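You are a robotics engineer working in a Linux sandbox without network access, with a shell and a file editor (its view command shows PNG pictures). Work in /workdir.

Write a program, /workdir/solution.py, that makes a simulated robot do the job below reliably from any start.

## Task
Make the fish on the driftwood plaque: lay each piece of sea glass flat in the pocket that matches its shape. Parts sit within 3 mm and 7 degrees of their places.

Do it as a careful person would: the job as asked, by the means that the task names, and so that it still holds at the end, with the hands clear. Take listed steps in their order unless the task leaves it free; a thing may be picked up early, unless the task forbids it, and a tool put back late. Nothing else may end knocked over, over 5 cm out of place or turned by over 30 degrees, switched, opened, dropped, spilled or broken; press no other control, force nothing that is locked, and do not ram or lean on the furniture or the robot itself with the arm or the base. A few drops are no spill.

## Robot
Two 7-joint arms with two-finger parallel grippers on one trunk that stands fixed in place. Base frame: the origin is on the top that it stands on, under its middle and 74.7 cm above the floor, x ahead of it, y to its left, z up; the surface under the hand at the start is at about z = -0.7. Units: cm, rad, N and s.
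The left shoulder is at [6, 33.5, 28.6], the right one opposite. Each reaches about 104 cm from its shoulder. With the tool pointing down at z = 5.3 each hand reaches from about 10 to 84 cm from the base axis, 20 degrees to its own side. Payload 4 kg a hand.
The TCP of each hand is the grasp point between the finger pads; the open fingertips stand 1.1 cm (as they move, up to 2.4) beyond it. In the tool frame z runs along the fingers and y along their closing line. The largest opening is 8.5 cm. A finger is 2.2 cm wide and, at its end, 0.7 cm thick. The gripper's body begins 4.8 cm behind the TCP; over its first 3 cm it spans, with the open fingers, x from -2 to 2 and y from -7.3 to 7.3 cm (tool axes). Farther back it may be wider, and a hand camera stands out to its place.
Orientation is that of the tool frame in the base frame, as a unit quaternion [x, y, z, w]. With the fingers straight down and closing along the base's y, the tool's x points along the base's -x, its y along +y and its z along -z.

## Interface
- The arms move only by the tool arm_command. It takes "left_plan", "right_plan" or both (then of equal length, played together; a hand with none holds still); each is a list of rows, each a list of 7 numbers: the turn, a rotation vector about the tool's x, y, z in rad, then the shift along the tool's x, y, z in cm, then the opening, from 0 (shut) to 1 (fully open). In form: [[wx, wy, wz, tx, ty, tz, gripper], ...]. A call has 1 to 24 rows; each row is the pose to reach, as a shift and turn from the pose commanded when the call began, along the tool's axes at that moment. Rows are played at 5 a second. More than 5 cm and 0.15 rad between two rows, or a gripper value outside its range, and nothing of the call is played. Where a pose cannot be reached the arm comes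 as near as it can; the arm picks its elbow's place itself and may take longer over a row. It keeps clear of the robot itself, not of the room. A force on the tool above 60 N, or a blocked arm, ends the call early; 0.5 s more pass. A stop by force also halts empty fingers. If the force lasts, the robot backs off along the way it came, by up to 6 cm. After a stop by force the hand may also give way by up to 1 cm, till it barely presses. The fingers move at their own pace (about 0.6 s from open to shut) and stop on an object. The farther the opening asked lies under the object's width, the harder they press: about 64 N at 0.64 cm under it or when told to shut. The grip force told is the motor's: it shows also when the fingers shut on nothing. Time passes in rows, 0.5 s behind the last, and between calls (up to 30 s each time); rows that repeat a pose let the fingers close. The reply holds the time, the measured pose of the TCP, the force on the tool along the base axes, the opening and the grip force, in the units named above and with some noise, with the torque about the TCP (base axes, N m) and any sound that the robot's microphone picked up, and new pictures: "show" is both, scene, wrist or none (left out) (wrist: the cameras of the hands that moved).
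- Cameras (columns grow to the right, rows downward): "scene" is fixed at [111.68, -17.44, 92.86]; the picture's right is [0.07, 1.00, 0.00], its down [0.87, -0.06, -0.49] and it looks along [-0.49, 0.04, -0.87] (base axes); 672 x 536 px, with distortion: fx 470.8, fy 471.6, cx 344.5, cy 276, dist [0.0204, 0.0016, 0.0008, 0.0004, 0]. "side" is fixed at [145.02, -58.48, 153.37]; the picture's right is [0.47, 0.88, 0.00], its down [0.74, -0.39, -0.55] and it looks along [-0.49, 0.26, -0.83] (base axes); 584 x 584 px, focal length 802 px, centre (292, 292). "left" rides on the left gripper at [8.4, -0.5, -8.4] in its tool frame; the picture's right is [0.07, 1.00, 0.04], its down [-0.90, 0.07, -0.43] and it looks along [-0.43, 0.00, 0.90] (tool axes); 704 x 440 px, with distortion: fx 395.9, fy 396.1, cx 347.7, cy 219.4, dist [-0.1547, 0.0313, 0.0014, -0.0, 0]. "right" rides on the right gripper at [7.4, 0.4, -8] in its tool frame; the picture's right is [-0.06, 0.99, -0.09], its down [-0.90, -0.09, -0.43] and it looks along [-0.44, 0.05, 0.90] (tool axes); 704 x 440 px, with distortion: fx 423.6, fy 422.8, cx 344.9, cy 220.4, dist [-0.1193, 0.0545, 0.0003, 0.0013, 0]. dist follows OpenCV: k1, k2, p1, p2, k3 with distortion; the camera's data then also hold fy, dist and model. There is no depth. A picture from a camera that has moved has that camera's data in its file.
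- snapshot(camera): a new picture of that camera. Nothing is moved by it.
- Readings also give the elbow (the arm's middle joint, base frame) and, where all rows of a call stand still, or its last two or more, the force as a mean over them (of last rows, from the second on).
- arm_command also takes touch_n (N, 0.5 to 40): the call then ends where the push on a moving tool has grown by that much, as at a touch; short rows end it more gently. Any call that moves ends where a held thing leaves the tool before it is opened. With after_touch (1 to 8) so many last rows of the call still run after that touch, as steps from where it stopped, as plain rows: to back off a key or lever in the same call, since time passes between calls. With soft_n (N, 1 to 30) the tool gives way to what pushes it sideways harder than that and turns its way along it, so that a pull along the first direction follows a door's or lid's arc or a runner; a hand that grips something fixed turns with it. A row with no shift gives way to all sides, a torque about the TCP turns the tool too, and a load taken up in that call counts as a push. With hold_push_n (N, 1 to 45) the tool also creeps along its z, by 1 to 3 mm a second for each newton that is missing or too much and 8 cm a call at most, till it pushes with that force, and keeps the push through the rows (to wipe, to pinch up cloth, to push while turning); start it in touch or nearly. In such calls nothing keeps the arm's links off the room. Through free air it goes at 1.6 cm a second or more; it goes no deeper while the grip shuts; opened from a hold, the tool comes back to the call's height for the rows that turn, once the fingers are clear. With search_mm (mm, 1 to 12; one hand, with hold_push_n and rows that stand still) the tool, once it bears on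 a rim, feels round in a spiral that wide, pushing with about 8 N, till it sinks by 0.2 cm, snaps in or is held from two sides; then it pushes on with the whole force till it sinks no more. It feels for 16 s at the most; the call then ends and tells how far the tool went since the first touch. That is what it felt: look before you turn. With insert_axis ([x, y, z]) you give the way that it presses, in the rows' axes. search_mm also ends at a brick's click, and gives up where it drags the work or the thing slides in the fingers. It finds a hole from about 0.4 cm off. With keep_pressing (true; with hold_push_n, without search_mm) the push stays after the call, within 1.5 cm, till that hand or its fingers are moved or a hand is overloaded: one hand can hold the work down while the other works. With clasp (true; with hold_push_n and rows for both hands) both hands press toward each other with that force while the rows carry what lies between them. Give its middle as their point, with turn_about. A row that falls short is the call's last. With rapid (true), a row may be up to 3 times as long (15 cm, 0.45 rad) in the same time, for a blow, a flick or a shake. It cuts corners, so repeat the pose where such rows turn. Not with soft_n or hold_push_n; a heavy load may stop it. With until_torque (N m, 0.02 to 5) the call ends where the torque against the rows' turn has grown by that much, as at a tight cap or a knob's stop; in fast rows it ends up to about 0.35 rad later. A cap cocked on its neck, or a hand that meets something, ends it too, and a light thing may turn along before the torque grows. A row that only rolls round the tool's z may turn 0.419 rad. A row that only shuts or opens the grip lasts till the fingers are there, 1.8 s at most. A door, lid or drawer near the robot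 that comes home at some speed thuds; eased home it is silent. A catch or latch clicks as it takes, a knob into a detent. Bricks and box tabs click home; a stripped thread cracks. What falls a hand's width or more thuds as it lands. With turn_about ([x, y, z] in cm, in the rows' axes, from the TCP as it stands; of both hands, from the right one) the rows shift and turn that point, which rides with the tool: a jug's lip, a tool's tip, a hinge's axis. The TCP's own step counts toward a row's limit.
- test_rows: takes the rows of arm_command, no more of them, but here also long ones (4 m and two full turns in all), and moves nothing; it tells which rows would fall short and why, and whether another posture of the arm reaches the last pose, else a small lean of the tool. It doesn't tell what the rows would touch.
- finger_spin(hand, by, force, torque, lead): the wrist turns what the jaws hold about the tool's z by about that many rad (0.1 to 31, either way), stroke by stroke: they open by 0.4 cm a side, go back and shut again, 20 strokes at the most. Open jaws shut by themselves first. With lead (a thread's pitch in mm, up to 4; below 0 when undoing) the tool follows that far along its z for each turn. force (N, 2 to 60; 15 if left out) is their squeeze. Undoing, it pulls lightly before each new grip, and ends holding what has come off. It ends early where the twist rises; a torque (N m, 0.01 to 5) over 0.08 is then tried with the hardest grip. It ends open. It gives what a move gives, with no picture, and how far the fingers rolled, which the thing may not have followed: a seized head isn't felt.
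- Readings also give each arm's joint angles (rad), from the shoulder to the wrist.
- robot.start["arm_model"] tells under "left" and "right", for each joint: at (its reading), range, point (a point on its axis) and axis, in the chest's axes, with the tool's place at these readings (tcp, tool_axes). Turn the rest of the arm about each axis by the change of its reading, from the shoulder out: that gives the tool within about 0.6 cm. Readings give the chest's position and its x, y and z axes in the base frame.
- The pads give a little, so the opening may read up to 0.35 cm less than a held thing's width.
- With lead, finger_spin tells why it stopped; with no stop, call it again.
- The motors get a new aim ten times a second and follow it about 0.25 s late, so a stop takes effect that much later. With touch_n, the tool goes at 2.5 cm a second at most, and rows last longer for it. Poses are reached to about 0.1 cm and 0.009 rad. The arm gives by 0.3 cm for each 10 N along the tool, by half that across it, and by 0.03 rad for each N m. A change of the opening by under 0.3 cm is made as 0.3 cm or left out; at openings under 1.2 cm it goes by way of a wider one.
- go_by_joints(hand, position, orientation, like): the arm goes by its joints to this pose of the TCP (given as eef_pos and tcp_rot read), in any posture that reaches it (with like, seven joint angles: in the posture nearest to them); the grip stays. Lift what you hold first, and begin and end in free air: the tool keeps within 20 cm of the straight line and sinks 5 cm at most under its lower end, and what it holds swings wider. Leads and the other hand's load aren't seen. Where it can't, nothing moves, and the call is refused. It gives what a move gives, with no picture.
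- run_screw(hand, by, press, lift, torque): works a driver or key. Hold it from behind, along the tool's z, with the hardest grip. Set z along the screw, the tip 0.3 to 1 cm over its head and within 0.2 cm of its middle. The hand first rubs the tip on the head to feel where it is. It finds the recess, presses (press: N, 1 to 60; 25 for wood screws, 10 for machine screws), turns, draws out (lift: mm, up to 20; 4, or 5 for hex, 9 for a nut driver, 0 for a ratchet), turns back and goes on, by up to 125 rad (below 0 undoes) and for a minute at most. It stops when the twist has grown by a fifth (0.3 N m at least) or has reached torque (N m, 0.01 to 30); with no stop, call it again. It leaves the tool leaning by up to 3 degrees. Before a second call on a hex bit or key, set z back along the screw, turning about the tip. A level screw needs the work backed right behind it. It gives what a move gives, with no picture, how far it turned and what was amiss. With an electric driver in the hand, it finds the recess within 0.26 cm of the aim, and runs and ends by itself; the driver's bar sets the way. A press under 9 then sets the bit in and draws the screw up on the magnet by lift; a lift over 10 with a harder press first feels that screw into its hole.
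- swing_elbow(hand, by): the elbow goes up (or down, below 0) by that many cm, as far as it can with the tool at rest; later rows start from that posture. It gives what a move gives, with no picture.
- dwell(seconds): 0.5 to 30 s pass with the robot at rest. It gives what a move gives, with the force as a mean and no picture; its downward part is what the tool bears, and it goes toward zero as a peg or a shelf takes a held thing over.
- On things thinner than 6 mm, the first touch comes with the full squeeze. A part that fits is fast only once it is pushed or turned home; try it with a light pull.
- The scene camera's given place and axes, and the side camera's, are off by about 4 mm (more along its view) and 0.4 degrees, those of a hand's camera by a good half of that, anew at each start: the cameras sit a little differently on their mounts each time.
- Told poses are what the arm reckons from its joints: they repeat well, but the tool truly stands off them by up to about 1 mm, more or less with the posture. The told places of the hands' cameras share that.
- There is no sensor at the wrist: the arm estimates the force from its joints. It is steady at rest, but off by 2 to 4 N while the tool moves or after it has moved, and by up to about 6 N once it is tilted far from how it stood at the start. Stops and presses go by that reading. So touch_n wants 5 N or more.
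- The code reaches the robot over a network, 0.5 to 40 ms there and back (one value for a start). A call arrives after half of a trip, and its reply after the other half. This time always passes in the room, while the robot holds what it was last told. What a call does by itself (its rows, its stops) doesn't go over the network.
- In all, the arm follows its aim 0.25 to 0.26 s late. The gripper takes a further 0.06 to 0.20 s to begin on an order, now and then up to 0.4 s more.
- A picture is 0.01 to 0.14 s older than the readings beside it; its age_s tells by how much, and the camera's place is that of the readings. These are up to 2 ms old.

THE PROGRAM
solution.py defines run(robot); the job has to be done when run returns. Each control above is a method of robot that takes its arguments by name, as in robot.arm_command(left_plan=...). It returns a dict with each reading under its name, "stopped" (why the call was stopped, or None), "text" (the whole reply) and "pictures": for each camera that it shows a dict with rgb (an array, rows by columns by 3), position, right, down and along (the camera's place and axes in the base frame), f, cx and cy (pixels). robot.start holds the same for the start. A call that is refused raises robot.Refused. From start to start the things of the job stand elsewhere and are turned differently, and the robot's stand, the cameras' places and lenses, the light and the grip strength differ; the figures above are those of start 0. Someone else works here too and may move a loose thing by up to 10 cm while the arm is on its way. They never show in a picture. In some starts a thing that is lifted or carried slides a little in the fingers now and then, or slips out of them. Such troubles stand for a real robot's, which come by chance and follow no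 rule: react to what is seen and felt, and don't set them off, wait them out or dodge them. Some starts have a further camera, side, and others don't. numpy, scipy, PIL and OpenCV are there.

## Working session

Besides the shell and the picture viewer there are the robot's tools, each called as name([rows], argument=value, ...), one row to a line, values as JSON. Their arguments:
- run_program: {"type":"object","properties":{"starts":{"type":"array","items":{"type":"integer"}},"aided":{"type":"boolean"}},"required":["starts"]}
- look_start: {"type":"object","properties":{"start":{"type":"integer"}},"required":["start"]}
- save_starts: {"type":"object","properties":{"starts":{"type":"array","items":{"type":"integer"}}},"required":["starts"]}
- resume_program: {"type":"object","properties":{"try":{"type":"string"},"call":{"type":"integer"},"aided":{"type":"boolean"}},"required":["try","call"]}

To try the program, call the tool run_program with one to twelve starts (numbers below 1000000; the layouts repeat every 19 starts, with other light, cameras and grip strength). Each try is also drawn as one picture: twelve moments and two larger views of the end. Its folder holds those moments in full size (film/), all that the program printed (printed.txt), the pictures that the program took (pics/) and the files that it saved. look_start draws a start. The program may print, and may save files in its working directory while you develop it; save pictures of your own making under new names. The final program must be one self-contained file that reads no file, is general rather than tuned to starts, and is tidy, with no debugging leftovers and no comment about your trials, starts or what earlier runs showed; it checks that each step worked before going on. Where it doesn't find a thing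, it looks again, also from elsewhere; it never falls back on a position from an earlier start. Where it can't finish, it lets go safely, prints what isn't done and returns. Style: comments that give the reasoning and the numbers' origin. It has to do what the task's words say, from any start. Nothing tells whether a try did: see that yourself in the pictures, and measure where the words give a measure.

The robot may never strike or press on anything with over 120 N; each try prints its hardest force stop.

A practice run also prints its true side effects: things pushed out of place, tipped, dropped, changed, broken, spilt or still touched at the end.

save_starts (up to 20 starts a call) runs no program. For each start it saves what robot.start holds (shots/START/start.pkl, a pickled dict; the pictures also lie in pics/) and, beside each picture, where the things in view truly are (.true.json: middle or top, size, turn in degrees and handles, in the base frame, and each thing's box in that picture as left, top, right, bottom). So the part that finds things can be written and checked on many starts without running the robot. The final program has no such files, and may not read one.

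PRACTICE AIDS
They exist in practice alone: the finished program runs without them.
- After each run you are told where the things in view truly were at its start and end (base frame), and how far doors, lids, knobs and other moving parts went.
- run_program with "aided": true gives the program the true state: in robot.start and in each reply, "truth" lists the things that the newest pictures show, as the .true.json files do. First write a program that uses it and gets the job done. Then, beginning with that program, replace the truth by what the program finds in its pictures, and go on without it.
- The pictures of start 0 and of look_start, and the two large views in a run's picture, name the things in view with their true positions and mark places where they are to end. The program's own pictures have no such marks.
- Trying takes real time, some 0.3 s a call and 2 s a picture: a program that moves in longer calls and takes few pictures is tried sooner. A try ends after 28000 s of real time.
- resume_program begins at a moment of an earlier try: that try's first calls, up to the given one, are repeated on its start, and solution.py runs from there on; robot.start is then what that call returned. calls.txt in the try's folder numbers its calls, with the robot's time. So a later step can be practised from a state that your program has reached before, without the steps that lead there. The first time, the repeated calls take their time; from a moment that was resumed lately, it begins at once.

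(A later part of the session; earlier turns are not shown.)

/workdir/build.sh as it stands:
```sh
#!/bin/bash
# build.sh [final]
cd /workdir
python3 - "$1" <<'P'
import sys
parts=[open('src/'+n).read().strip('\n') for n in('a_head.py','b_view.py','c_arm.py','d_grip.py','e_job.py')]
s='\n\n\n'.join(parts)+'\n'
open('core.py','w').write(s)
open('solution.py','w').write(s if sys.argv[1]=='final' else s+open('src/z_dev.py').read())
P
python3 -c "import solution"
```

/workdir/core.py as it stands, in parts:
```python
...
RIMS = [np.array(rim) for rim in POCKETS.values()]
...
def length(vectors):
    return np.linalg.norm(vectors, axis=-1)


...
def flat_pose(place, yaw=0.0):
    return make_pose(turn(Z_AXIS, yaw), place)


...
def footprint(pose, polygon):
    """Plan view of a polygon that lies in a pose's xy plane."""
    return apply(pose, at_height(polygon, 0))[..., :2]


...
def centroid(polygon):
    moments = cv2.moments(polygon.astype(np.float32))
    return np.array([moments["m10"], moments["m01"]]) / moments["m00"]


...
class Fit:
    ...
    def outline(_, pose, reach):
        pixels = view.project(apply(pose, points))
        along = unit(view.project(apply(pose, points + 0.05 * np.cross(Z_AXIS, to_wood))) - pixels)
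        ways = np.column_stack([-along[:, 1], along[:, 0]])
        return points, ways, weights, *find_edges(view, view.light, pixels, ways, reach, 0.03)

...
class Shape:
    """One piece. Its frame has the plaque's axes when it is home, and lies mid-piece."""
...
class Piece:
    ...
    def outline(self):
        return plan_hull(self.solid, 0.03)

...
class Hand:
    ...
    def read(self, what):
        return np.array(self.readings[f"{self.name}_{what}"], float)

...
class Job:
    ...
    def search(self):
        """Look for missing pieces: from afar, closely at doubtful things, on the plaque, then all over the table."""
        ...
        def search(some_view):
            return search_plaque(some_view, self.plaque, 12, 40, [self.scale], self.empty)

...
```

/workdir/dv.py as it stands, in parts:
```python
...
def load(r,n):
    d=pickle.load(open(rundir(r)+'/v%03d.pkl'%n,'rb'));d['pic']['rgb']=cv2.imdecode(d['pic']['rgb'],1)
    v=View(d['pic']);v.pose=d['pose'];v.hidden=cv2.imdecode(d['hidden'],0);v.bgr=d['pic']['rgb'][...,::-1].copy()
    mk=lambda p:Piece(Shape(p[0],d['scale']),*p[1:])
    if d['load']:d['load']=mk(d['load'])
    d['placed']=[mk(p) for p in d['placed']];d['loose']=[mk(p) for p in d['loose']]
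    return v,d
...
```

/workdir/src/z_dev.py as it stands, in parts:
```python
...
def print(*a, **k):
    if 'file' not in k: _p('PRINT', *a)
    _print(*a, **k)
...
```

run_program(starts=[41,43,45,47], aided=true)

```text
start 41: the program ran to its end; ended at 458 s after 238 calls; force stops 0; side effects: none; picture: runs/018_start41/film.png
truly, at the start (base frame, cm): sea glass piece middle [53.4, 0.1, 0.4], turned -114.0 degrees; sea glass piece middle [38.3, -50.5, 0.5], turned -97.0 degrees; sea glass piece middle [62.0, 8.6, 0.5], turned 60.0 degrees; sea glass piece middle [27.6, -46.6, 0.5], turned 100.0 degrees; sea glass piece middle [16.0, -7.6, 0.5], turned -59.0 degrees; sea glass piece middle [25.5, -32.4, 0.5], turned -112.0 degrees; sea glass piece middle [34.3, 21.8, 0.5], turned -109.0 degrees; sea glass piece middle [8.8, 19.0, 0.5], turned -179.0 degrees; sea glass piece middle [48.0, -23.7, 0.5], turned 55.0 degrees; sea glass piece middle [15.4, 10.0, 0.5], turned 155.0 degrees; pottery shard middle [45.0, -38.2, 0.0], turned -117.0 degrees; driftwood plaque middle [36.6, -4.9, 0.8], turned -99.0 degrees; pottery shard middle [47.6, 21.8, 0.0], turned -17.0 degrees; mug middle [66.5, -56.5, 4.6], turned -87.0 degrees
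truly, at the end (base frame, cm): sea glass piece middle [38.7, 6.9, 2.1], turned -100.0 degrees; sea glass piece middle [37.9, 2.1, 2.1], turned -99.0 degrees; sea glass piece middle [37.2, -1.4, 2.1], turned -100.0 degrees; sea glass piece middle [36.6, -5.1, 2.1], turned -100.0 degrees; sea glass piece middle [36.0, -9.7, 2.1], turned -99.0 degrees; sea glass piece middle [37.8, -16.0, 2.1], turned -100.0 degrees; sea glass piece middle [32.1, -15.0, 2.1], turned -99.0 degrees; sea glass piece middle [42.9, -4.4, 2.1], turned -99.0 degrees; sea glass piece middle [31.1, -0.8, 2.1], turned -98.0 degrees; sea glass piece middle [44.6, 6.6, 2.1], turned -99.0 degrees
the back fin has shifted in the fingers
the plaque is not where it was
The fish is complete.
sim 458 s, real 352 s, cpu 23 s

start 43: the program ran to its end; ended at 460 s after 235 calls; force stops 0; side effects: none; picture: runs/018_start43/film.png
truly, at the start (base frame, cm): sea glass piece middle [27.8, 28.0, 0.4], turned -179.0 degrees; sea glass piece middle [22.2, 11.8, 0.4], turned -17.0 degrees; sea glass piece middle [61.5, -12.9, 0.4], turned 130.0 degrees; sea glass piece middle [56.3, 11.9, 0.4], turned -102.0 degrees; sea glass piece middle [31.1, -25.0, 0.4], turned 49.0 degrees; sea glass piece middle [25.5, 45.0, 0.4], turned 40.0 degrees; sea glass piece middle [20.8, -16.5, 0.4], turned 58.0 degrees; sea glass piece middle [19.8, -7.5, 0.4], turned -35.0 degrees; sea glass piece middle [37.6, -15.1, 0.4], turned -89.0 degrees; sea glass piece middle [56.6, 23.6, 0.4], turned 72.0 degrees; driftwood plaque middle [38.3, 5.5, 0.7], turned -99.0 degrees; pottery shard middle [42.7, -34.6, 0.0], turned -93.0 degrees; mug middle [63.9, -41.0, 4.4], turned -69.0 degrees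; pottery shard middle [46.3, 38.7, 0.0], turned 121.0 degrees
truly, at the end (base frame, cm): sea glass piece middle [40.2, 17.2, 2.0], turned -99.0 degrees; sea glass piece middle [39.5, 12.3, 2.0], turned -99.0 degrees; sea glass piece middle [39.0, 8.9, 2.0], turned -99.0 degrees; sea glass piece middle [38.3, 5.2, 2.0], turned -99.0 degrees; sea glass piece middle [37.6, 0.7, 2.0], turned -100.0 degrees; sea glass piece middle [39.6, -5.4, 2.0], turned -99.0 degrees; sea glass piece middle [33.9, -4.3, 2.0], turned -99.0 degrees; sea glass piece middle [44.5, 6.0, 2.0], turned -100.0 degrees; sea glass piece middle [32.9, 9.5, 2.0], turned -100.0 degrees; sea glass piece middle [46.1, 16.7, 2.0], turned -99.0 degrees
the plaque is not where it was
The fish is complete.
sim 460 s, real 349 s, cpu 23 s

start 45: the program ran to its end; ended at 541 s after 263 calls; force stops 0; side effects: none; picture: runs/018_start45/film.png
truly, at the start (base frame, cm): sea glass piece middle [16.3, 31.4, 0.4], turned 66.0 degrees; sea glass piece middle [40.4, -28.3, 0.4], turned -12.0 degrees; sea glass piece middle [42.9, 21.7, 0.4], turned 172.0 degrees; sea glass piece middle [21.3, 39.5, 0.4], turned -164.0 degrees; sea glass piece middle [8.4, -19.5, 0.4], turned 44.0 degrees; sea glass piece middle [19.5, -3.5, 0.4], turned -174.0 degrees; sea glass piece middle [29.2, -31.5, 0.4], turned 139.0 degrees; sea glass piece middle [17.0, -25.0, 0.4], turned 175.0 degrees; sea glass piece middle [20.9, 22.2, 0.4], turned 140.0 degrees; sea glass piece middle [32.4, -23.9, 0.4], turned -31.0 degrees; pottery shard middle [35.0, 32.2, 0.1], turned 7.0 degrees; driftwood plaque middle [37.2, 0.6, 0.7], turned -89.0 degrees; plant saucer middle [52.5, 47.0,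 1.1], turned -57.0 degrees; pottery shard middle [55.9, -29.1, 0.1], turned -112.0 degrees
truly, at the end (base frame, cm): sea glass piece middle [37.2, 11.1, 1.9], turned -89.0 degrees; sea glass piece middle [37.2, 6.9, 1.9], turned -89.0 degrees; sea glass piece middle [37.2, 3.6, 1.9], turned -89.0 degrees; sea glass piece middle [37.2, 0.5, 1.9], turned -89.0 degrees; sea glass piece middle [37.3, -3.6, 1.9], turned -89.0 degrees; sea glass piece middle [39.8, -8.7, 1.9], turned -89.0 degrees; sea glass piece middle [34.8, -8.7, 1.9], turned -89.0 degrees; sea glass piece middle [42.4, 2.0, 1.9], turned -89.0 degrees; sea glass piece middle [31.8, 3.4, 1.9], turned -90.0 degrees; sea glass piece middle [42.2, 11.8, 1.9], turned -89.0 degrees
the front slice slipped out of the fingers
the head slipped out of the fingers
the plaque is not where it was
The fish is complete.
sim 541 s, real 431 s, cpu 32 s

start 47: the program ran to its end; ended at 509 s after 262 calls; force stops 0; side effects: none; picture: runs/018_start47/film.png
truly, at the start (base frame, cm): sea glass piece middle [14.0, 7.7, 0.4], turned 74.0 degrees; sea glass piece middle [50.5, 1.4, 0.4], turned -49.0 degrees; sea glass piece middle [49.3, -20.8, 0.4], turned -13.0 degrees; sea glass piece middle [19.0, -37.8, 0.4], turned -19.0 degrees; sea glass piece middle [24.9, 35.4, 0.4], turned -128.0 degrees; sea glass piece middle [16.4, 26.7, 0.4], turned -75.0 degrees; sea glass piece middle [50.3, 18.8, 0.4], turned 150.0 degrees; sea glass piece middle [14.1, -24.2, 0.4], turned -176.0 degrees; sea glass piece middle [10.9, -3.4, 0.4], turned 84.0 degrees; sea glass piece middle [53.2, -6.7, 0.4], turned 106.0 degrees; driftwood plaque middle [33.6, -2.0, 0.7], turned -91.0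 degrees; pottery shard middle [39.5, 27.6, 0.0], turned -72.0 degrees; plant saucer middle [63.5, 36.1, 1.0], turned 179.0 degrees; pottery shard middle [35.9, -31.3, 0.0], turned 83.0 degrees
truly, at the end (base frame, cm): sea glass piece middle [34.0, 9.8, 2.0], turned -91.0 degrees; sea glass piece middle [33.8, 5.0, 2.0], turned -91.0 degrees; sea glass piece middle [33.7, 1.4, 2.0], turned -92.0 degrees; sea glass piece middle [33.6, -2.3, 2.0], turned -91.0 degrees; sea glass piece middle [33.7, -6.8, 2.0], turned -92.0 degrees; sea glass piece middle [36.3, -12.7, 2.0], turned -91.0 degrees; sea glass piece middle [30.6, -12.4, 2.0], turned -91.0 degrees; sea glass piece middle [39.6, -0.6, 2.0], turned -91.0 degrees; sea glass piece middle [27.7, 1.3, 2.0], turned -92.0 degrees; sea glass piece middle [39.8, 10.4, 2.0], turned -92.0 degrees
the plaque is not where it was
The fish is complete.
sim 509 s, real 401 s, cpu 30 s
```

```bash
cd /workdir && for f in runs/017_start205 runs/018_start45 runs/014_start*; do grep -B7 "slipped out" $f/dev.log | grep -v VIEW | cut -c1-210 | sed "s|^|${f#runs/} |"; done; echo; python3 - <<'E'
import glob,re,numpy as np
for f in sorted(glob.glob('/workdir/runs/01[478]_*/dev.log')):
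    F=[float(m[1]) for l in open(f) if 'look<lay_in' in l and (m:=re.search(r'gap \S+ (\S+)',l)) and float(m[1])>6]
    s=open(f).read();print(f.split('/')[-2],'grip N min %.0f med %.0f max %.0f'%(min(F),np.median(F),max(F)),'slips',s.count('slipped out'),'shifts',s.count('has shifted'))
E
```

```text
017_start205  247.8 seen v35 t0.2 #4(24.71 26.38 -0.25 112.3):1.00
017_start205  247.8 PLAN #4 right cost 30.6 w 3.39 gripcost 0.0 lean 0.00 t0.1 grasp (25.08 26.41 2.05 -86.2) 
017_start205  249.2   . arm r move<take<move_a_piece<fill_pockets<persist [25.06, 26.39, 3.99] F [-1.1, 0.0, 2.6] gap 4.53 0.2 q3 0.03  
017_start205  251.1   . arm r feel_to<take<move_a_piece<fill_pockets<persist [25.07, 26.43, 2.01] F [-0.7, -2.1, 0.7] gap 4.53 0.1 q3 0.03  
017_start205  251.1 FEEL take<move_a_piece<fill_pockets<persist False rest [ 0.021 -0.01  -0.036]
017_start205  252.6   . arm r set_gap<take<move_a_piece<fill_pockets<persist [25.08, 26.44, 2.04] F [-0.8, -2.3, 1.0] gap 3.48 19.1 q3 0.03  
017_start205  254.1   . arm r move<take<move_a_piece<fill_pockets<persist [25.11, 26.41, 6.34] F [-1.5, 0.2, 0.2] gap 2.67 0.0 q3 0.04 stopped in row 4 (right hand): the held thing left the tool; the comma 
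017_start205  254.1 PRINT the tail root slipped out of the fingers
018_start45  171.5   . arm l set_gap<take<move_a_piece<fill_pockets<persist [40.35, -28.23, 2.5] F [0.1, 1.7, 1.4] gap 5.37 19.0 q3 0.04  
018_start45  172.9   . arm l move<take<move_a_piece<fill_pockets<persist [40.37, -28.27, 6.77] F [-0.3, 1.6, 0.6] gap 5.37 19.1 q3 0.04  
018_start45  173.8   . arm l look<lay_in<move_a_piece<fill_pockets<persist [40.37, -28.27, 6.74] F [-0.3, 1.6, 0.6] gap 5.37 18.2 q3 0.04  
018_start45  173.8 fit_glass measure_load<lay_in<move_a_piece<fill_pockets<pers v25 agree 0.94 vis 1.00 [ 0.056  0.018  0.002 -0.     0.    -0.001]
018_start45  177.2   . go_ l travel<reach<find_pocket<lay_in<move_a_piece<fill_ [45.46, -9.83, 6.74] F [-0.9, 0.4, -0.2] gap 5.37 18.5 dq 0.03  
018_start45  179.4   . go_ l travel<reach<find_pocket<lay_in<move_a_piece<fill_ [43.11, 0.94, 6.75] F [-1.6, 0.1, 1.5] gap 3.88 0.0 dq 0.45 stopped (left hand): the held thing left the tool; the commanded pose  
018_start45  179.4 PRINT the front slice slipped out of the fingers
018_start45 --
018_start45  476.2 PLAN #0 right cost 51.6 w 4.55 gripcost 5.4 lean -0.45 t0.3 grasp (16.77 31.20 2.46 -9.2) RELAY
018_start45  477.7   . arm r move<take<move_a_piece<fill_pockets<persist [16.77, 31.23, 4.46] F [-0.6, 0.9, 0.0] gap 5.68 0.0 q3 -0.01  
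018_start45  479.7   . arm r feel_to<take<move_a_piece<fill_pockets<persist [16.75, 31.19, 2.45] F [-1.8, -2.2, 0.4] gap 5.68 0.0 q3 -0.01  
018_start45  479.7 FEEL take<move_a_piece<fill_pockets<persist False rest [ 0.016 -0.013 -0.016]
018_start45  481.2   . arm r set_gap<take<move_a_piece<fill_pockets<persist [16.77, 31.22, 2.49] F [-1.3, -2.4, 0.1] gap 4.62 18.3 q3 -0.01  
018_start45  482.5   . arm r move<take<move_a_piece<fill_pockets<persist [16.77, 31.2, 6.81] F [-0.2, 0.3, -1.2] gap 4.62 18.5 q3 -0.01  
018_start45  486.1   . go_ r travel<reach<set_down<move_a_piece<fill_pockets<pe [21.28, 22.64, 6.85] F [-0.1, -0.1, -2.3] gap 3.94 0.1 dq 0.04 stopped (right hand): the held thing left the tool; the commanded pose 
018_start45  486.1 PRINT the head slipped out of the fingers
014_start107  269.3 seen v37 t0.2 #6(18.24 -24.26 0.65 -162.3):1.00
014_start107  269.3 PLAN #6 left cost 24.2 w 2.37 gripcost 0.0 lean 0.00 t0.1 grasp (18.16 -24.47 3.03 -22.3) 
014_start107  270.7   . arm l move<take<move_a_piece<fill_pockets<persist [18.1, -24.44, 5.01] F [0.6, 0.0, 0.0] gap 3.45 0.0 q3 0.01  
014_start107  272.6   . arm l feel_to<take<move_a_piece<fill_pockets<persist [18.1, -24.49, 3.04] F [-0.2, 0.5, 0.1] gap 3.45 0.1 q3 0.01  
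014_start107  272.6 FEEL take<move_a_piece<fill_pockets<persist False rest [ 0.048 -0.04   0.011]
014_start107  273.9   . arm l set_gap<take<move_a_piece<fill_pockets<persist [18.21, -24.42, 3.0] F [0.3, -0.3, -0.1] gap 2.41 22.4 q3 0.01  
014_start107  275.4   . arm l move<take<move_a_piece<fill_pockets<persist [18.13, -24.49, 7.36] F [-0.5, 1.2, -1.3] gap 1.96 0.2 q3 0.01 stopped in row 4 (left hand): the held thing left the tool; the comman 
014_start107  275.4 PRINT the lower tail fin slipped out of the fingers

014_start100 grip N min 26 med 27 max 32 slips 0 shifts 0
014_start101 grip N min 18 med 19 max 19 slips 0 shifts 0
014_start102 grip N min 32 med 38 max 39 slips 0 shifts 0
014_start103 grip N min 27 med 28 max 34 slips 0 shifts 0
014_start104 grip N min 20 med 22 max 24 slips 0 shifts 2
014_start105 grip N min 28 med 28 max 29 slips 0 shifts 1
014_start106 grip N min 17 med 18 max 18 slips 0 shifts 0
014_start107 grip N min 23 med 23 max 24 slips 1 shifts 1
014_start108 grip N min 39 med 40 max 40 slips 0 shifts 1
014_start109 grip N min 19 med 22 max 22 slips 0 shifts 2
014_start110 grip N min 31 med 32 max 39 slips 0 shifts 1
014_start111 grip N min 17 med 18 max 18 slips 0 shifts 0
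017_start204 grip N min 18 med 19 max 20 slips 0 shifts 0
017_start205 grip N min 18 med 19 max 25 slips 1 shifts 0
018_start41 grip N min 18 med 18 max 19 slips 0 shifts 1
018_start43 grip N min 18 med 20 max 21 slips 0 shifts 0
018_start45 grip N min 18 med 19 max 21 slips 2 shifts 0
018_start47 grip N min 18 med 20 max 22 slips 0 shifts 0
```

```bash
cd /workdir && python3 - <<'E'
import glob,re,numpy as np
rows=[]
for f in sorted(glob.glob('/workdir/runs/0*/dev.log')):
    L=open(f).read().split('\n');F=[float(m[1]) for l in L if (m:=re.search(r'\] gap \S+ (\S+)',l)) and float(m[1])>6]
    if not F or '/012_' in f or '/015_' in f:continue
    rows.append((np.median(F),sum('held thing left' in l and ' . ' in l for l in L),sum('has shifted' in l for l in L),f.split('/')[-2]))
for lo,hi in((0,20),(20,25),(25,33),(33,99)):
    r=[x for x in rows if lo<=x[0]<hi];print(lo,hi,'tries',len(r),'slip-outs',sum(x[1] for x in r),'slides',sum(x[2] for x in r))
print([(round(x[0]),x[1],x[3]) for x in rows if x[1]])
E
./build.sh final && cmp solution.py final_v1.py && echo same
```

```text
0 20 tries 12 slip-outs 3 slides 4
20 25 tries 8 slip-outs 2 slides 9
25 33 tries 11 slip-outs 0 slides 4
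33 99 tries 11 slip-outs 4 slides 6
[(37, 1, '009_start0'), (35, 2, '009_start7'), (39, 1, '011_start15'), (21, 1, '013_start22'), (23, 1, '014_start107'), (19, 1, '017_start205'), (19, 2, '018_start45')]
same
```

run_program(starts=[212,213,214,215,216,217,218,5003,77777,314159,650321,999983], aided=false)

```text
start 212: the program ran to its end; ended at 412 s after 215 calls; force stops 0; side effects: none; picture: runs/019_start212/film.png
truly, at the start (base frame, cm): sea glass piece middle [53.4, 0.1, 0.4], turned -114.0 degrees; sea glass piece middle [38.3, -50.5, 0.5], turned -97.0 degrees; sea glass piece middle [62.0, 8.6, 0.5], turned 60.0 degrees; sea glass piece middle [27.6, -46.6, 0.5], turned 100.0 degrees; sea glass piece middle [16.0, -7.6, 0.5], turned -59.0 degrees; sea glass piece middle [25.5, -32.4, 0.5], turned -112.0 degrees; sea glass piece middle [34.3, 21.8, 0.5], turned -109.0 degrees; sea glass piece middle [8.8, 19.0, 0.5], turned -179.0 degrees; sea glass piece middle [48.0, -23.7, 0.5], turned 55.0 degrees; sea glass piece middle [15.4, 10.0, 0.5], turned 155.0 degrees; pottery shard middle [47.6, 21.8, 0.0], turned -17.0 degrees; pottery shard middle [45.0, -38.2, 0.0], turned -117.0 degrees; driftwood plaque middle [36.6, -4.9, 0.8], turned -99.0 degrees; plant saucer middle [69.5, 33.1, 1.1], turned -89.0 degrees; mug middle [66.5, -56.5, 4.6], turned -87.0 degrees
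truly, at the end (base frame, cm): sea glass piece middle [38.7, 6.8, 2.1], turned -99.0 degrees; sea glass piece middle [37.9, 2.2, 2.1], turned -99.0 degrees; sea glass piece middle [37.3, -1.4, 2.1], turned -99.0 degrees; sea glass piece middle [36.7, -5.1, 2.1], turned -99.0 degrees; sea glass piece middle [36.1, -9.8, 2.1], turned -99.0 degrees; sea glass piece middle [37.8, -16.1, 2.1], turned -98.0 degrees; sea glass piece middle [32.2, -14.9, 2.1], turned -99.0 degrees; sea glass piece middle [42.9, -4.3, 2.1], turned -99.0 degrees; sea glass piece middle [31.1, -0.8, 2.1], turned -100.0 degrees; sea glass piece middle [44.6, 6.6, 2.1], turned -100.0 degrees
The fish is complete.

start 213: the program ran to its end; ended at 512 s after 253 calls; force stops 0; side effects: none; picture: runs/019_start213/film.png
truly, at the start (base frame, cm): sea glass piece middle [28.8, -42.4, 0.5], turned 42.0 degrees; sea glass piece middle [44.1, -11.8, 0.5], turned -159.0 degrees; sea glass piece middle [33.5, 10.7, 0.5], turned -28.0 degrees; sea glass piece middle [43.3, -23.0, 0.5], turned 10.0 degrees; sea glass piece middle [21.5, -43.6, 0.5], turned -108.0 degrees; sea glass piece middle [26.7, -56.7, 0.5], turned -84.0 degrees; sea glass piece middle [27.7, 30.0, 0.5], turned -175.0 degrees; sea glass piece middle [24.3, 11.9, 0.5], turned -28.0 degrees; sea glass piece middle [4.1, 23.8, 0.5], turned -102.0 degrees; sea glass piece middle [13.6, -23.6, 0.5], turned 23.0 degrees; pottery shard middle [37.3, -42.0, 0.1], turned -70.0 degrees; pottery shard middle [39.9, 17.2, 0.1], turned -61.0 degrees; driftwood plaque middle [29.5, -12.7, 0.8], turned -92.0 degrees; plant saucer middle [63.2, 32.8, 1.2], turned -100.0 degrees; mug middle [60.5, -63.0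, 4.9], turned -172.0 degrees
truly, at the end (base frame, cm): sea glass piece middle [30.1, -2.1, 1.9], turned -92.0 degrees; sea glass piece middle [29.8, -6.4, 1.9], turned -92.0 degrees; sea glass piece middle [29.7, -9.6, 1.9], turned -92.0 degrees; sea glass piece middle [29.5, -12.9, 1.9], turned -92.0 degrees; sea glass piece middle [29.5, -17.1, 1.9], turned -93.0 degrees; sea glass piece middle [31.8, -22.4, 1.9], turned -92.0 degrees; sea glass piece middle [26.7, -22.0, 1.9], turned -92.0 degrees; sea glass piece middle [35.0, -11.6, 1.9], turned -92.0 degrees; sea glass piece middle [24.3, -9.7, 1.9], turned -93.0 degrees; sea glass piece middle [35.3, -1.7, 1.9], turned -93.0 degrees
The fish is complete.

start 214: the program ran to its end; ended at 502 s after 261 calls; force stops 0; side effects: none; picture: runs/019_start214/film.png
truly, at the start (base frame, cm): sea glass piece middle [27.8, 28.0, 0.4], turned -179.0 degrees; sea glass piece middle [22.2, 11.8, 0.4], turned -17.0 degrees; sea glass piece middle [61.5, -12.9, 0.4], turned 130.0 degrees; sea glass piece middle [56.3, 11.9, 0.4], turned -102.0 degrees; sea glass piece middle [31.1, -25.0, 0.4], turned 49.0 degrees; sea glass piece middle [25.5, 45.0, 0.4], turned 40.0 degrees; sea glass piece middle [20.8, -16.5, 0.4], turned 58.0 degrees; sea glass piece middle [19.8, -7.5, 0.4], turned -35.0 degrees; sea glass piece middle [37.6, -15.1, 0.4], turned -89.0 degrees; sea glass piece middle [56.6, 23.6, 0.4], turned 72.0 degrees; driftwood plaque middle [38.3, 5.5, 0.7], turned -99.0 degrees; mug middle [63.9, -41.0, 4.4], turned -69.0 degrees; pottery shard middle [42.7, -34.6, 0.0], turned -93.0 degrees; pottery shard middle [46.3, 38.7, 0.0], turned 121.0 degrees
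truly, at the end (base frame, cm): sea glass piece middle [40.3, 17.1, 2.0], turned -99.0 degrees; sea glass piece middle [39.5, 12.3, 2.0], turned -99.0 degrees; sea glass piece middle [38.9, 8.9, 2.0], turned -99.0 degrees; sea glass piece middle [38.3, 5.2, 2.0], turned -99.0 degrees; sea glass piece middle [37.7, 0.7, 2.0], turned -99.0 degrees; sea glass piece middle [39.5, -5.3, 2.0], turned -98.0 degrees; sea glass piece middle [34.0, -4.4, 2.0], turned -99.0 degrees; sea glass piece middle [44.4, 6.1, 2.0], turned -98.0 degrees; sea glass piece middle [32.9, 9.5, 2.0], turned -100.0 degrees; sea glass piece middle [46.1, 16.8, 2.0], turned -100.0 degrees
the fingers didn't close on the back fin as planned
the back fin has shifted in the fingers
The fish is complete.

start 215: the program ran to its end; ended at 540 s after 279 calls; force stops 0; side effects: none; picture: runs/019_start215/film.png
truly, at the start (base frame, cm): sea glass piece middle [32.9, -50.6, 0.1], turned -97.0 degrees; sea glass piece middle [33.8, -28.5, 0.1], turned -122.0 degrees; sea glass piece middle [24.0, 25.2, 0.1], turned 164.0 degrees; sea glass piece middle [44.5, -27.3, 0.1], turned -71.0 degrees; sea glass piece middle [16.3, 9.0, 0.1], turned 132.0 degrees; sea glass piece middle [-8.9, -11.4, 0.1], turned -101.0 degrees; sea glass piece middle [2.5, -18.7, 0.1], turned 0.0 degrees; sea glass piece middle [-10.7, 7.4, 0.1], turned -1.0 degrees; sea glass piece middle [16.9, -45.0, 0.1], turned -68.0 degrees; sea glass piece middle [37.6, -13.7, 0.1], turned -72.0 degrees; pottery shard middle [52.9, -33.4, -0.2], turned 98.0 degrees; driftwood plaque middle [20.5, -11.6, 0.4], turned -58.0 degrees; mug middle [72.6, -30.8, 4.4], turned -54.0 degrees
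truly, at the end (base frame, cm): sea glass piece middle [14.9, -2.5, 1.6], turned -58.0 degrees; sea glass piece middle [17.1, -6.3, 1.6], turned -56.0 degrees; sea glass piece middle [18.8, -9.0, 1.6], turned -58.0 degrees; sea glass piece middle [20.6, -11.8, 1.6], turned -59.0 degrees; sea glass piece middle [22.8, -15.3, 1.6], turned -58.0 degrees; sea glass piece middle [27.6, -18.3, 1.6], turned -58.0 degrees; sea glass piece middle [23.3, -20.9, 1.6], turned -58.0 degrees; sea glass piece middle [24.2, -7.6, 1.6], turned -58.0 degrees; sea glass piece middle [14.4, -12.1, 1.6], turned -59.0 degrees; sea glass piece middle [19.1, 0.6, 1.6], turned -59.0 degrees
the right arm refused: it found no way there; nothing moved
The fish is complete.

start 216: the program ran to its end; ended at 497 s after 252 calls; force stops 0; side effects: none; picture: runs/019_start216/film.png
truly, at the start (base frame, cm): sea glass piece middle [16.3, 31.4, 0.4], turned 66.0 degrees; sea glass piece middle [40.4, -28.3, 0.4], turned -12.0 degrees; sea glass piece middle [42.9, 21.7, 0.4], turned 172.0 degrees; sea glass piece middle [21.3, 39.5, 0.4], turned -164.0 degrees; sea glass piece middle [8.4, -19.5, 0.4], turned 44.0 degrees; sea glass piece middle [19.5, -3.5, 0.4], turned -174.0 degrees; sea glass piece middle [29.2, -31.5, 0.4], turned 139.0 degrees; sea glass piece middle [17.0, -25.0, 0.4], turned 175.0 degrees; sea glass piece middle [20.9, 22.2, 0.4], turned 140.0 degrees; sea glass piece middle [32.4, -23.9, 0.4], turned -31.0 degrees; pottery shard middle [35.0, 32.2, 0.1], turned 7.0 degrees; driftwood plaque middle [37.2, 0.6, 0.7], turned -89.0 degrees; plant saucer middle [52.5, 47.0, 1.1], turned -57.0 degrees; pottery shard middle [55.9, -29.1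, 0.1], turned -112.0 degrees
truly, at the end (base frame, cm): sea glass piece middle [37.2, 11.1, 1.9], turned -89.0 degrees; sea glass piece middle [37.1, 6.8, 1.9], turned -89.0 degrees; sea glass piece middle [37.2, 3.7, 1.9], turned -89.0 degrees; sea glass piece middle [37.2, 0.5, 1.9], turned -89.0 degrees; sea glass piece middle [37.3, -3.7, 1.9], turned -89.0 degrees; sea glass piece middle [39.9, -8.8, 1.9], turned -90.0 degrees; sea glass piece middle [34.8, -8.6, 1.9], turned -89.0 degrees; sea glass piece middle [42.4, 2.1, 1.9], turned -89.0 degrees; sea glass piece middle [31.8, 3.4, 1.9], turned -90.0 degrees; sea glass piece middle [42.3, 11.6, 1.9], turned -89.0 degrees
the fingers didn't close on the bubble as planned
the lower tail fin has shifted in the fingers
The fish is complete.

start 217: the program ran to its end; ended at 576 s after 289 calls; force stops 0; side effects: none; picture: runs/019_start217/film.png
truly, at the start (base frame, cm): sea glass piece middle [24.8, 15.6, 0.0], turned -77.0 degrees; sea glass piece middle [53.5, 9.2, 0.0], turned 173.0 degrees; sea glass piece middle [48.2, -30.3, 0.0], turned -100.0 degrees; sea glass piece middle [38.8, -57.9, 0.0], turned -6.0 degrees; sea glass piece middle [57.1, -19.6, 0.0], turned -83.0 degrees; sea glass piece middle [3.9, 21.0, 0.0], turned -71.0 degrees; sea glass piece middle [30.5, 30.1, 0.0], turned 168.0 degrees; sea glass piece middle [25.0, -43.8, 0.0], turned 15.0 degrees; sea glass piece middle [10.5, 1.7, 0.0], turned 13.0 degrees; sea glass piece middle [15.7, -32.1, 0.0], turned -60.0 degrees; pottery shard middle [37.4, 16.3, -0.4], turned -44.0 degrees; plant saucer middle [55.7, 37.2, 0.8], turned -72.0 degrees; driftwood plaque middle [32.0, -8.6, 0.3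], turned -81.0 degrees; pottery shard middle [52.3, -39.9, -0.4], turned -134.0 degrees
truly, at the end (base frame, cm): sea glass piece middle [30.3, 2.7, 1.6], turned -81.0 degrees; sea glass piece middle [31.0, -1.9, 1.6], turned -81.0 degrees; sea glass piece middle [31.6, -5.4, 1.6], turned -81.0 degrees; sea glass piece middle [32.1, -8.9, 1.6], turned -80.0 degrees; sea glass piece middle [33.0, -13.2, 1.6], turned -80.0 degrees; sea glass piece middle [36.5, -18.2, 1.6], turned -80.0 degrees; sea glass piece middle [31.0, -19.0, 1.6], turned -81.0 degrees; sea glass piece middle [37.5, -6.3, 1.6], turned -81.0 degrees; sea glass piece middle [25.9, -6.5, 1.6], turned -81.0 degrees; sea glass piece middle [35.8, 4.2, 1.6], turned -81.0 degrees
the tail root slipped out of the fingers
the belly fin is not where it was seen
The fish is complete.

start 218: the program ran to its end; ended at 514 s after 253 calls; force stops 0; side effects: none; picture: runs/019_start218/film.png
truly, at the start (base frame, cm): sea glass piece middle [14.0, 7.7, 0.4], turned 74.0 degrees; sea glass piece middle [50.5, 1.4, 0.4], turned -49.0 degrees; sea glass piece middle [49.3, -20.8, 0.4], turned -13.0 degrees; sea glass piece middle [19.0, -37.8, 0.4], turned -19.0 degrees; sea glass piece middle [24.9, 35.4, 0.4], turned -128.0 degrees; sea glass piece middle [16.4, 26.7, 0.4], turned -75.0 degrees; sea glass piece middle [50.3, 18.8, 0.4], turned 150.0 degrees; sea glass piece middle [14.1, -24.2, 0.4], turned -176.0 degrees; sea glass piece middle [10.9, -3.4, 0.4], turned 84.0 degrees; sea glass piece middle [53.2, -6.7, 0.4], turned 106.0 degrees; driftwood plaque middle [33.6, -2.0, 0.7], turned -91.0 degrees; pottery shard middle [39.5, 27.6, 0.0], turned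 -72.0 degrees; pottery shard middle [35.9, -31.3, 0.0], turned 83.0 degrees; plant saucer middle [63.5, 36.1, 1.0], turned 179.0 degrees
truly, at the end (base frame, cm): sea glass piece middle [33.9, 9.9, 2.0], turned -91.0 degrees; sea glass piece middle [33.8, 5.1, 2.0], turned -91.0 degrees; sea glass piece middle [33.6, 1.4, 2.0], turned -92.0 degrees; sea glass piece middle [33.6, -2.3, 2.0], turned -90.0 degrees; sea glass piece middle [33.7, -6.9, 2.0], turned -91.0 degrees; sea glass piece middle [36.3, -12.7, 2.0], turned -91.0 degrees; sea glass piece middle [30.6, -12.4, 2.0], turned -91.0 degrees; sea glass piece middle [39.6, -0.5, 2.0], turned -91.0 degrees; sea glass piece middle [27.6, 1.3, 2.0], turned -91.0 degrees; sea glass piece middle [39.8, 10.4, 2.0], turned -92.0 degrees
The fish is complete.

start 5003: the program ran to its end; ended at 661 s after 342 calls; force stops 0; side effects: none; picture: runs/019_start5003/film.png
truly, at the start (base frame, cm): sea glass piece middle [32.9, -50.6, 0.1], turned -97.0 degrees; sea glass piece middle [33.8, -28.5, 0.1], turned -122.0 degrees; sea glass piece middle [24.0, 25.2, 0.1], turned 164.0 degrees; sea glass piece middle [44.5, -27.3, 0.1], turned -71.0 degrees; sea glass piece middle [16.3, 9.0, 0.1], turned 132.0 degrees; sea glass piece middle [-8.9, -11.4, 0.1], turned -101.0 degrees; sea glass piece middle [2.5, -18.7, 0.1], turned 0.0 degrees; sea glass piece middle [-10.7, 7.4, 0.1], turned -1.0 degrees; sea glass piece middle [16.8, -45.0, 0.1], turned -68.0 degrees; sea glass piece middle [37.6, -13.7, 0.1], turned -72.0 degrees; pottery shard middle [52.9, -33.5, -0.2], turned 98.0 degrees; driftwood plaque middle [20.5, -11.7, 0.4], turned -58.0 degrees; mug middle [72.6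, -30.9, 4.4], turned -54.0 degrees
truly, at the end (base frame, cm): sea glass piece middle [14.9, -2.6, 1.6], turned -58.0 degrees; sea glass piece middle [17.2, -6.3, 1.6], turned -58.0 degrees; sea glass piece middle [18.9, -8.9, 1.6], turned -58.0 degrees; sea glass piece middle [20.6, -11.8, 1.6], turned -58.0 degrees; sea glass piece middle [22.8, -15.3, 1.6], turned -59.0 degrees; sea glass piece middle [27.7, -18.4, 1.6], turned -58.0 degrees; sea glass piece middle [23.2, -20.9, 1.6], turned -58.0 degrees; sea glass piece middle [24.3, -7.6, 1.6], turned -58.0 degrees; sea glass piece middle [14.4, -12.1, 1.6], turned -59.0 degrees; sea glass piece middle [19.1, 0.7, 1.6], turned -58.0 degrees
the head slipped out of the fingers
the back fin slipped out of the fingers
the back fin slipped out of the fingers
The fish is complete.

start 77777: the program ran to its end; ended at 682 s after 380 calls; force stops 0; side effects: none; picture: runs/019_start77777/film.png
truly, at the start (base frame, cm): sea glass piece middle [14.9, 14.5, 0.5], turned 81.0 degrees; sea glass piece middle [42.1, 20.9, 0.5], turned -131.0 degrees; sea glass piece middle [33.6, -37.2, 0.5], turned -168.0 degrees; sea glass piece middle [39.4, -44.3, 0.5], turned -29.0 degrees; sea glass piece middle [24.2, -44.5, 0.5], turned -21.0 degrees; sea glass piece middle [4.3, 17.0, 0.5], turned -99.0 degrees; sea glass piece middle [50.8, -6.9, 0.5], turned 18.0 degrees; sea glass piece middle [23.8, -33.0, 0.5], turned -116.0 degrees; sea glass piece middle [18.9, -5.8, 0.5], turned -29.0 degrees; sea glass piece middle [32.1, 20.4, 0.5], turned 88.0 degrees; pottery shard middle [45.8, -38.8, 0.2], turned 104.0 degrees; mug middle [63.2, -54.0, 5.0], turned -156.0 degrees; driftwood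 plaque middle [32.7, -3.2, 0.8], turned -90.0 degrees
truly, at the end (base frame, cm): sea glass piece middle [32.8, 7.5, 1.9], turned -90.0 degrees; sea glass piece middle [32.8, 3.2, 1.9], turned -89.0 degrees; sea glass piece middle [32.6, -0.1, 1.9], turned -90.0 degrees; sea glass piece middle [32.7, -3.3, 1.9], turned -90.0 degrees; sea glass piece middle [32.8, -7.5, 1.9], turned -90.0 degrees; sea glass piece middle [35.3, -12.6, 1.9], turned -90.0 degrees; sea glass piece middle [30.1, -12.5, 1.9], turned -90.0 degrees; sea glass piece middle [38.0, -1.8, 1.9], turned -90.0 degrees; sea glass piece middle [27.3, -0.3, 1.9], turned -90.0 degrees; sea glass piece middle [37.9, 8.1, 1.9], turned -88.0 degrees
the front slice has shifted in the fingers
the head has shifted in the fingers
the head has shifted in the fingers
the upper tail fin doesn't sink into its pocket
the rear slice is not where it was seen
the rear slice has shifted in the fingers
the tail root doesn't sink into its pocket
the lower tail fin has shifted in the fingers
The fish is complete.

start 314159: the program ran to its end; ended at 454 s after 230 calls; force stops 0; side effects: none; picture: runs/019_start314159/film.png
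truly, at the start (base frame, cm): sea glass piece middle [33.9, 56.1, 0.6], turned -146.0 degrees; sea glass piece middle [47.7, -25.6, 0.6], turned -83.0 degrees; sea glass piece middle [58.2, 18.8, 0.6], turned 93.0 degrees; sea glass piece middle [31.0, -25.9, 0.6], turned -57.0 degrees; sea glass piece middle [39.7, 28.0, 0.6], turned 158.0 degrees; sea glass piece middle [13.0, 23.0, 0.6], turned -142.0 degrees; sea glass piece middle [19.9, -17.3, 0.6], turned -144.0 degrees; sea glass piece middle [12.7, -21.3, 0.6], turned 128.0 degrees; sea glass piece middle [49.1, 28.8, 0.6], turned 131.0 degrees; sea glass piece middle [18.0, -1.2, 0.6], turned 23.0 degrees; driftwood plaque middle [35.2, 8.1, 0.9], turned -103.0 degrees; pottery shard middle [58.3, 40.2, 0.2], turned 128.0 degrees; plant saucer middle [77.9, 44.5, 1.3], turned 177.0 degrees
truly, at the end (base frame, cm): sea glass piece middle [37.8, 18.8, 2.1], turned -104.0 degrees; sea glass piece middle [36.7, 14.4, 2.1], turned -103.0 degrees; sea glass piece middle [35.9, 11.1, 2.1], turned -104.0 degrees; sea glass piece middle [35.1, 7.8, 2.1], turned -103.0 degrees; sea glass piece middle [34.3, 3.8, 2.1], turned -103.0 degrees; sea glass piece middle [35.5, -2.1, 2.1], turned -103.0 degrees; sea glass piece middle [30.5, -0.7, 2.1], turned -104.0 degrees; sea glass piece middle [40.9, 8.3, 2.1], turned -103.0 degrees; sea glass piece middle [30.5, 12.2, 2.1], turned -104.0 degrees; sea glass piece middle [43.1, 18.0, 2.1], turned -104.0 degrees
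the fingers didn't close on the lower tail fin as planned
The fish is complete.

start 650321: the program ran to its end; ended at 507 s after 257 calls; force stops 0; side effects: none; picture: runs/019_start650321/film.png
truly, at the start (base frame, cm): sea glass piece middle [24.8, 15.6, 0.0], turned -77.0 degrees; sea glass piece middle [53.5, 9.2, 0.0], turned 173.0 degrees; sea glass piece middle [48.1, -30.3, 0.0], turned -100.0 degrees; sea glass piece middle [38.8, -57.9, 0.0], turned -6.0 degrees; sea glass piece middle [57.1, -19.6, 0.0], turned -83.0 degrees; sea glass piece middle [3.9, 21.0, 0.0], turned -71.0 degrees; sea glass piece middle [30.5, 30.1, 0.0], turned 168.0 degrees; sea glass piece middle [25.0, -43.8, 0.0], turned 15.0 degrees; sea glass piece middle [10.5, 1.7, 0.0], turned 13.0 degrees; sea glass piece middle [15.7, -32.1, 0.0], turned -60.0 degrees; pottery shard middle [52.3, -39.9, -0.4], turned -134.0 degrees; pottery shard middle [37.4, 16.3, -0.4], turned -44.0 degrees; mug middle [75.6, -50.4, 3.8], turned -59.0 degrees; driftwood plaque middle [32.0, -8.6, 0.3], turned -81.0 degrees; plant saucer middle [55.7, 37.1, 0.8], turned -72.0 degrees
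truly, at the end (base frame, cm): sea glass piece middle [30.3, 2.7, 1.6], turned -81.0 degrees; sea glass piece middle [31.0, -1.9, 1.6], turned -81.0 degrees; sea glass piece middle [31.5, -5.4, 1.6], turned -81.0 degrees; sea glass piece middle [32.1, -8.8, 1.6], turned -80.0 degrees; sea glass piece middle [32.9, -13.2, 1.6], turned -80.0 degrees; sea glass piece middle [36.5, -18.2, 1.6], turned -80.0 degrees; sea glass piece middle [31.0, -19.0, 1.6], turned -80.0 degrees; sea glass piece middle [37.5, -6.3, 1.6], turned -81.0 degrees; sea glass piece middle [25.9, -6.5, 1.6], turned -81.0 degrees; sea glass piece middle [35.8, 4.1, 1.6], turned -82.0 degrees
The fish is complete.

start 999983: the program ran to its end; ended at 455 s after 233 calls; force stops 0; side effects: none; picture: runs/019_start999983/film.png
truly, at the start (base frame, cm): sea glass piece middle [33.9, 56.1, 0.6], turned -146.0 degrees; sea glass piece middle [47.7, -25.6, 0.6], turned -83.0 degrees; sea glass piece middle [58.2, 18.8, 0.6], turned 93.0 degrees; sea glass piece middle [31.0, -25.9, 0.6], turned -57.0 degrees; sea glass piece middle [39.7, 28.0, 0.6], turned 158.0 degrees; sea glass piece middle [13.0, 23.0, 0.6], turned -142.0 degrees; sea glass piece middle [19.9, -17.3, 0.6], turned -144.0 degrees; sea glass piece middle [12.7, -21.3, 0.6], turned 128.0 degrees; sea glass piece middle [49.1, 28.8, 0.6], turned 131.0 degrees; sea glass piece middle [18.0, -1.2, 0.6], turned 23.0 degrees; driftwood plaque middle [35.2, 8.1, 0.9], turned -103.0 degrees; pottery shard middle [58.3, 40.2, 0.2], turned 128.0 degrees
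truly, at the end (base frame, cm): sea glass piece middle [37.8, 18.7, 2.1], turned -104.0 degrees; sea glass piece middle [36.8, 14.4, 2.1], turned -103.0 degrees; sea glass piece middle [36.0, 11.2, 2.1], turned -103.0 degrees; sea glass piece middle [35.2, 7.9, 2.1], turned -104.0 degrees; sea glass piece middle [34.3, 3.8, 2.1], turned -103.0 degrees; sea glass piece middle [35.6, -2.1, 2.1], turned -104.0 degrees; sea glass piece middle [30.4, -0.8, 2.1], turned -104.0 degrees; sea glass piece middle [40.9, 8.1, 2.1], turned -104.0 degrees; sea glass piece middle [30.5, 12.3, 2.1], turned -104.0 degrees; sea glass piece middle [43.2, 18.0, 2.1], turned -104.0 degrees
the front slice has shifted in the fingers
The fish is complete.
```

```bash
cd /workdir && cat > tend.py <<'E'
from core import *
T={212:((36.6,-4.9,-99),"38.7 6.8 -99 37.9 2.2 -99 37.3 -1.4 -99 36.7 -5.1 -99 36.1 -9.8 -99 37.8 -16.1 -98 32.2 -14.9 -99 42.9 -4.3 -99 31.1 -0.8 -100 44.6 6.6 -100"),
213:((29.5,-12.7,-92),"30.1 -2.1 -92 29.8 -6.4 -92 29.7 -9.6 -92 29.5 -12.9 -92 29.5 -17.1 -93 31.8 -22.4 -92 26.7 -22.0 -92 35.0 -11.6 -92 24.3 -9.7 -93 35.3 -1.7 -93"),
214:((38.3,5.5,-99),"40.3 17.1 -99 39.5 12.3 -99 38.9 8.9 -99 38.3 5.2 -99 37.7 0.7 -99 39.5 -5.3 -98 34.0 -4.4 -99 44.4 6.1 -98 32.9 9.5 -100 46.1 16.8 -100"),
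215:((20.5,-11.6,-58),"14.9 -2.5 -58 17.1 -6.3 -56 18.8 -9.0 -58 20.6 -11.8 -59 22.8 -15.3 -58 27.6 -18.3 -58 23.3 -20.9 -58 24.2 -7.6 -58 14.4 -12.1 -59 19.1 0.6 -59"),
216:((37.2,.6,-89),"37.2 11.1 -89 37.1 6.8 -89 37.2 3.7 -89 37.2 0.5 -89 37.3 -3.7 -89 39.9 -8.8 -90 34.8 -8.6 -89 42.4 2.1 -89 31.8 3.4 -90 42.3 11.6 -89"),
217:((32,-8.6,-81),"30.3 2.7 -81 31.0 -1.9 -81 31.6 -5.4 -81 32.1 -8.9 -80 33.0 -13.2 -80 36.5 -18.2 -80 31.0 -19.0 -81 37.5 -6.3 -81 25.9 -6.5 -81 35.8 4.2 -81"),
218:((33.6,-2,-91),"33.9 9.9 -91 33.8 5.1 -91 33.6 1.4 -92 33.6 -2.3 -90 33.7 -6.9 -91 36.3 -12.7 -91 30.6 -12.4 -91 39.6 -0.5 -91 27.6 1.3 -91 39.8 10.4 -92"),
5003:((20.5,-11.7,-58),"14.9 -2.6 -58 17.2 -6.3 -58 18.9 -8.9 -58 20.6 -11.8 -58 22.8 -15.3 -59 27.7 -18.4 -58 23.2 -20.9 -58 24.3 -7.6 -58 14.4 -12.1 -59 19.1 0.7 -58"),
77777:((32.7,-3.2,-90),"32.8 7.5 -90 32.8 3.2 -89 32.6 -0.1 -90 32.7 -3.3 -90 32.8 -7.5 -90 35.3 -12.6 -90 30.1 -12.5 -90 38.0 -1.8 -90 27.3 -0.3 -90 37.9 8.1 -88"),
314159:((35.2,8.1,-103),"37.8 18.8 -104 36.7 14.4 -103 35.9 11.1 -104 35.1 7.8 -103 34.3 3.8 -103 35.5 -2.1 -103 30.5 -0.7 -104 40.9 8.3 -103 30.5 12.2 -104 43.1 18.0 -104"),
650321:((32,-8.6,-81),"30.3 2.7 -81 31.0 -1.9 -81 31.5 -5.4 -81 32.1 -8.8 -80 32.9 -13.2 -80 36.5 -18.2 -80 31.0 -19.0 -80 37.5 -6.3 -81 25.9 -6.5 -81 35.8 4.1 -82"),
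999983:((35.2,8.1,-103),"37.8 18.7 -104 36.8 14.4 -103 36.0 11.2 -103 35.2 7.9 -104 34.3 3.8 -103 35.6 -2.1 -104 30.4 -0.8 -104 40.9 8.1 -104 30.5 12.3 -104 43.2 18.0 -104")}
H=np.array([centroid(r) for r in RIMS])
B=np.array([centroid(r)+(Shape(i,1).outline.min(0)+Shape(i,1).outline.max(0))/2 for i,r in enumerate(RIMS)])
for s,((x,y,a),t) in T.items():
    P=np.array(t.split(),float).reshape(10,3);o=[]
    for M in(H,B):
        f=lambda v:(footprint(flat_pose([x,y,0],np.radians(a+v[1])),M*v[0])-P[:,:2])
        v=least_squares(lambda v:f(v).ravel(),[1,0],bounds=([.9,-.5],[1.1,.5])).x;o.append(10*length(f(v)).max())
    print(s,'worst mm %.1f (as box middles %.1f)'%tuple(o),'worst deg',np.abs(P[:,2]-a).max())
E
python3 tend.py
python3 - <<'E'
# find looks that follow a failed closing: look, move, feel, close, open, lift, look
import glob,os,cv2,numpy as np,json
ims=[]
for r in('016_start204','019_start214','019_start216','019_start314159'):
    fs=sorted(glob.glob(f'/workdir/runs/{r}/pics/*t.png'));n=[int(os.path.basename(f)[:3]) for f in fs];P=[np.array(json.load(open(f[:-3]+'json'))['position']) for f in fs]
    print(r,[(n[i],n[i+1]-n[i]) for i in range(len(fs)-1) if n[i+1]-n[i] in(7,8) and np.linalg.norm(P[i]-P[i+1])<3])
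    for i in range(len(fs)-1):
        if n[i+1]-n[i] in(7,8) and np.linalg.norm(P[i]-P[i+1])<3:
            im=np.hstack([cv2.imread(f) for f in fs[i:i+2]]);cv2.putText(im,f'{r} {n[i]}',(5,25),0,.9,(0,255,255),2);ims.append(cv2.resize(im,None,fx=.6,fy=.6,interpolation=cv2.INTER_AREA))
cv2.imwrite('/workdir/v/a.png',np.vstack(ims[:6]))
E
```

```text
212 worst mm 4.2 (as box middles 1.8) worst deg 1.0
213 worst mm 3.5 (as box middles 1.5) worst deg 1.0
214 worst mm 4.7 (as box middles 1.3) worst deg 1.0
215 worst mm 4.1 (as box middles 1.4) worst deg 2.0
216 worst mm 3.2 (as box middles 1.4) worst deg 1.0
217 worst mm 3.9 (as box middles 1.5) worst deg 1.0
218 worst mm 4.6 (as box middles 1.1) worst deg 1.0
5003 worst mm 3.6 (as box middles 1.6) worst deg 1.0
77777 worst mm 4.4 (as box middles 1.3) worst deg 2.0
314159 worst mm 3.8 (as box middles 1.2) worst deg 1.0
650321 worst mm 3.8 (as box middles 1.2) worst deg 1.0
999983 worst mm 3.9 (as box middles 1.2) worst deg 1.0
016_start204 []
019_start214 [(78, 7)]
019_start216 []
019_start314159 [(35, 8)]
```

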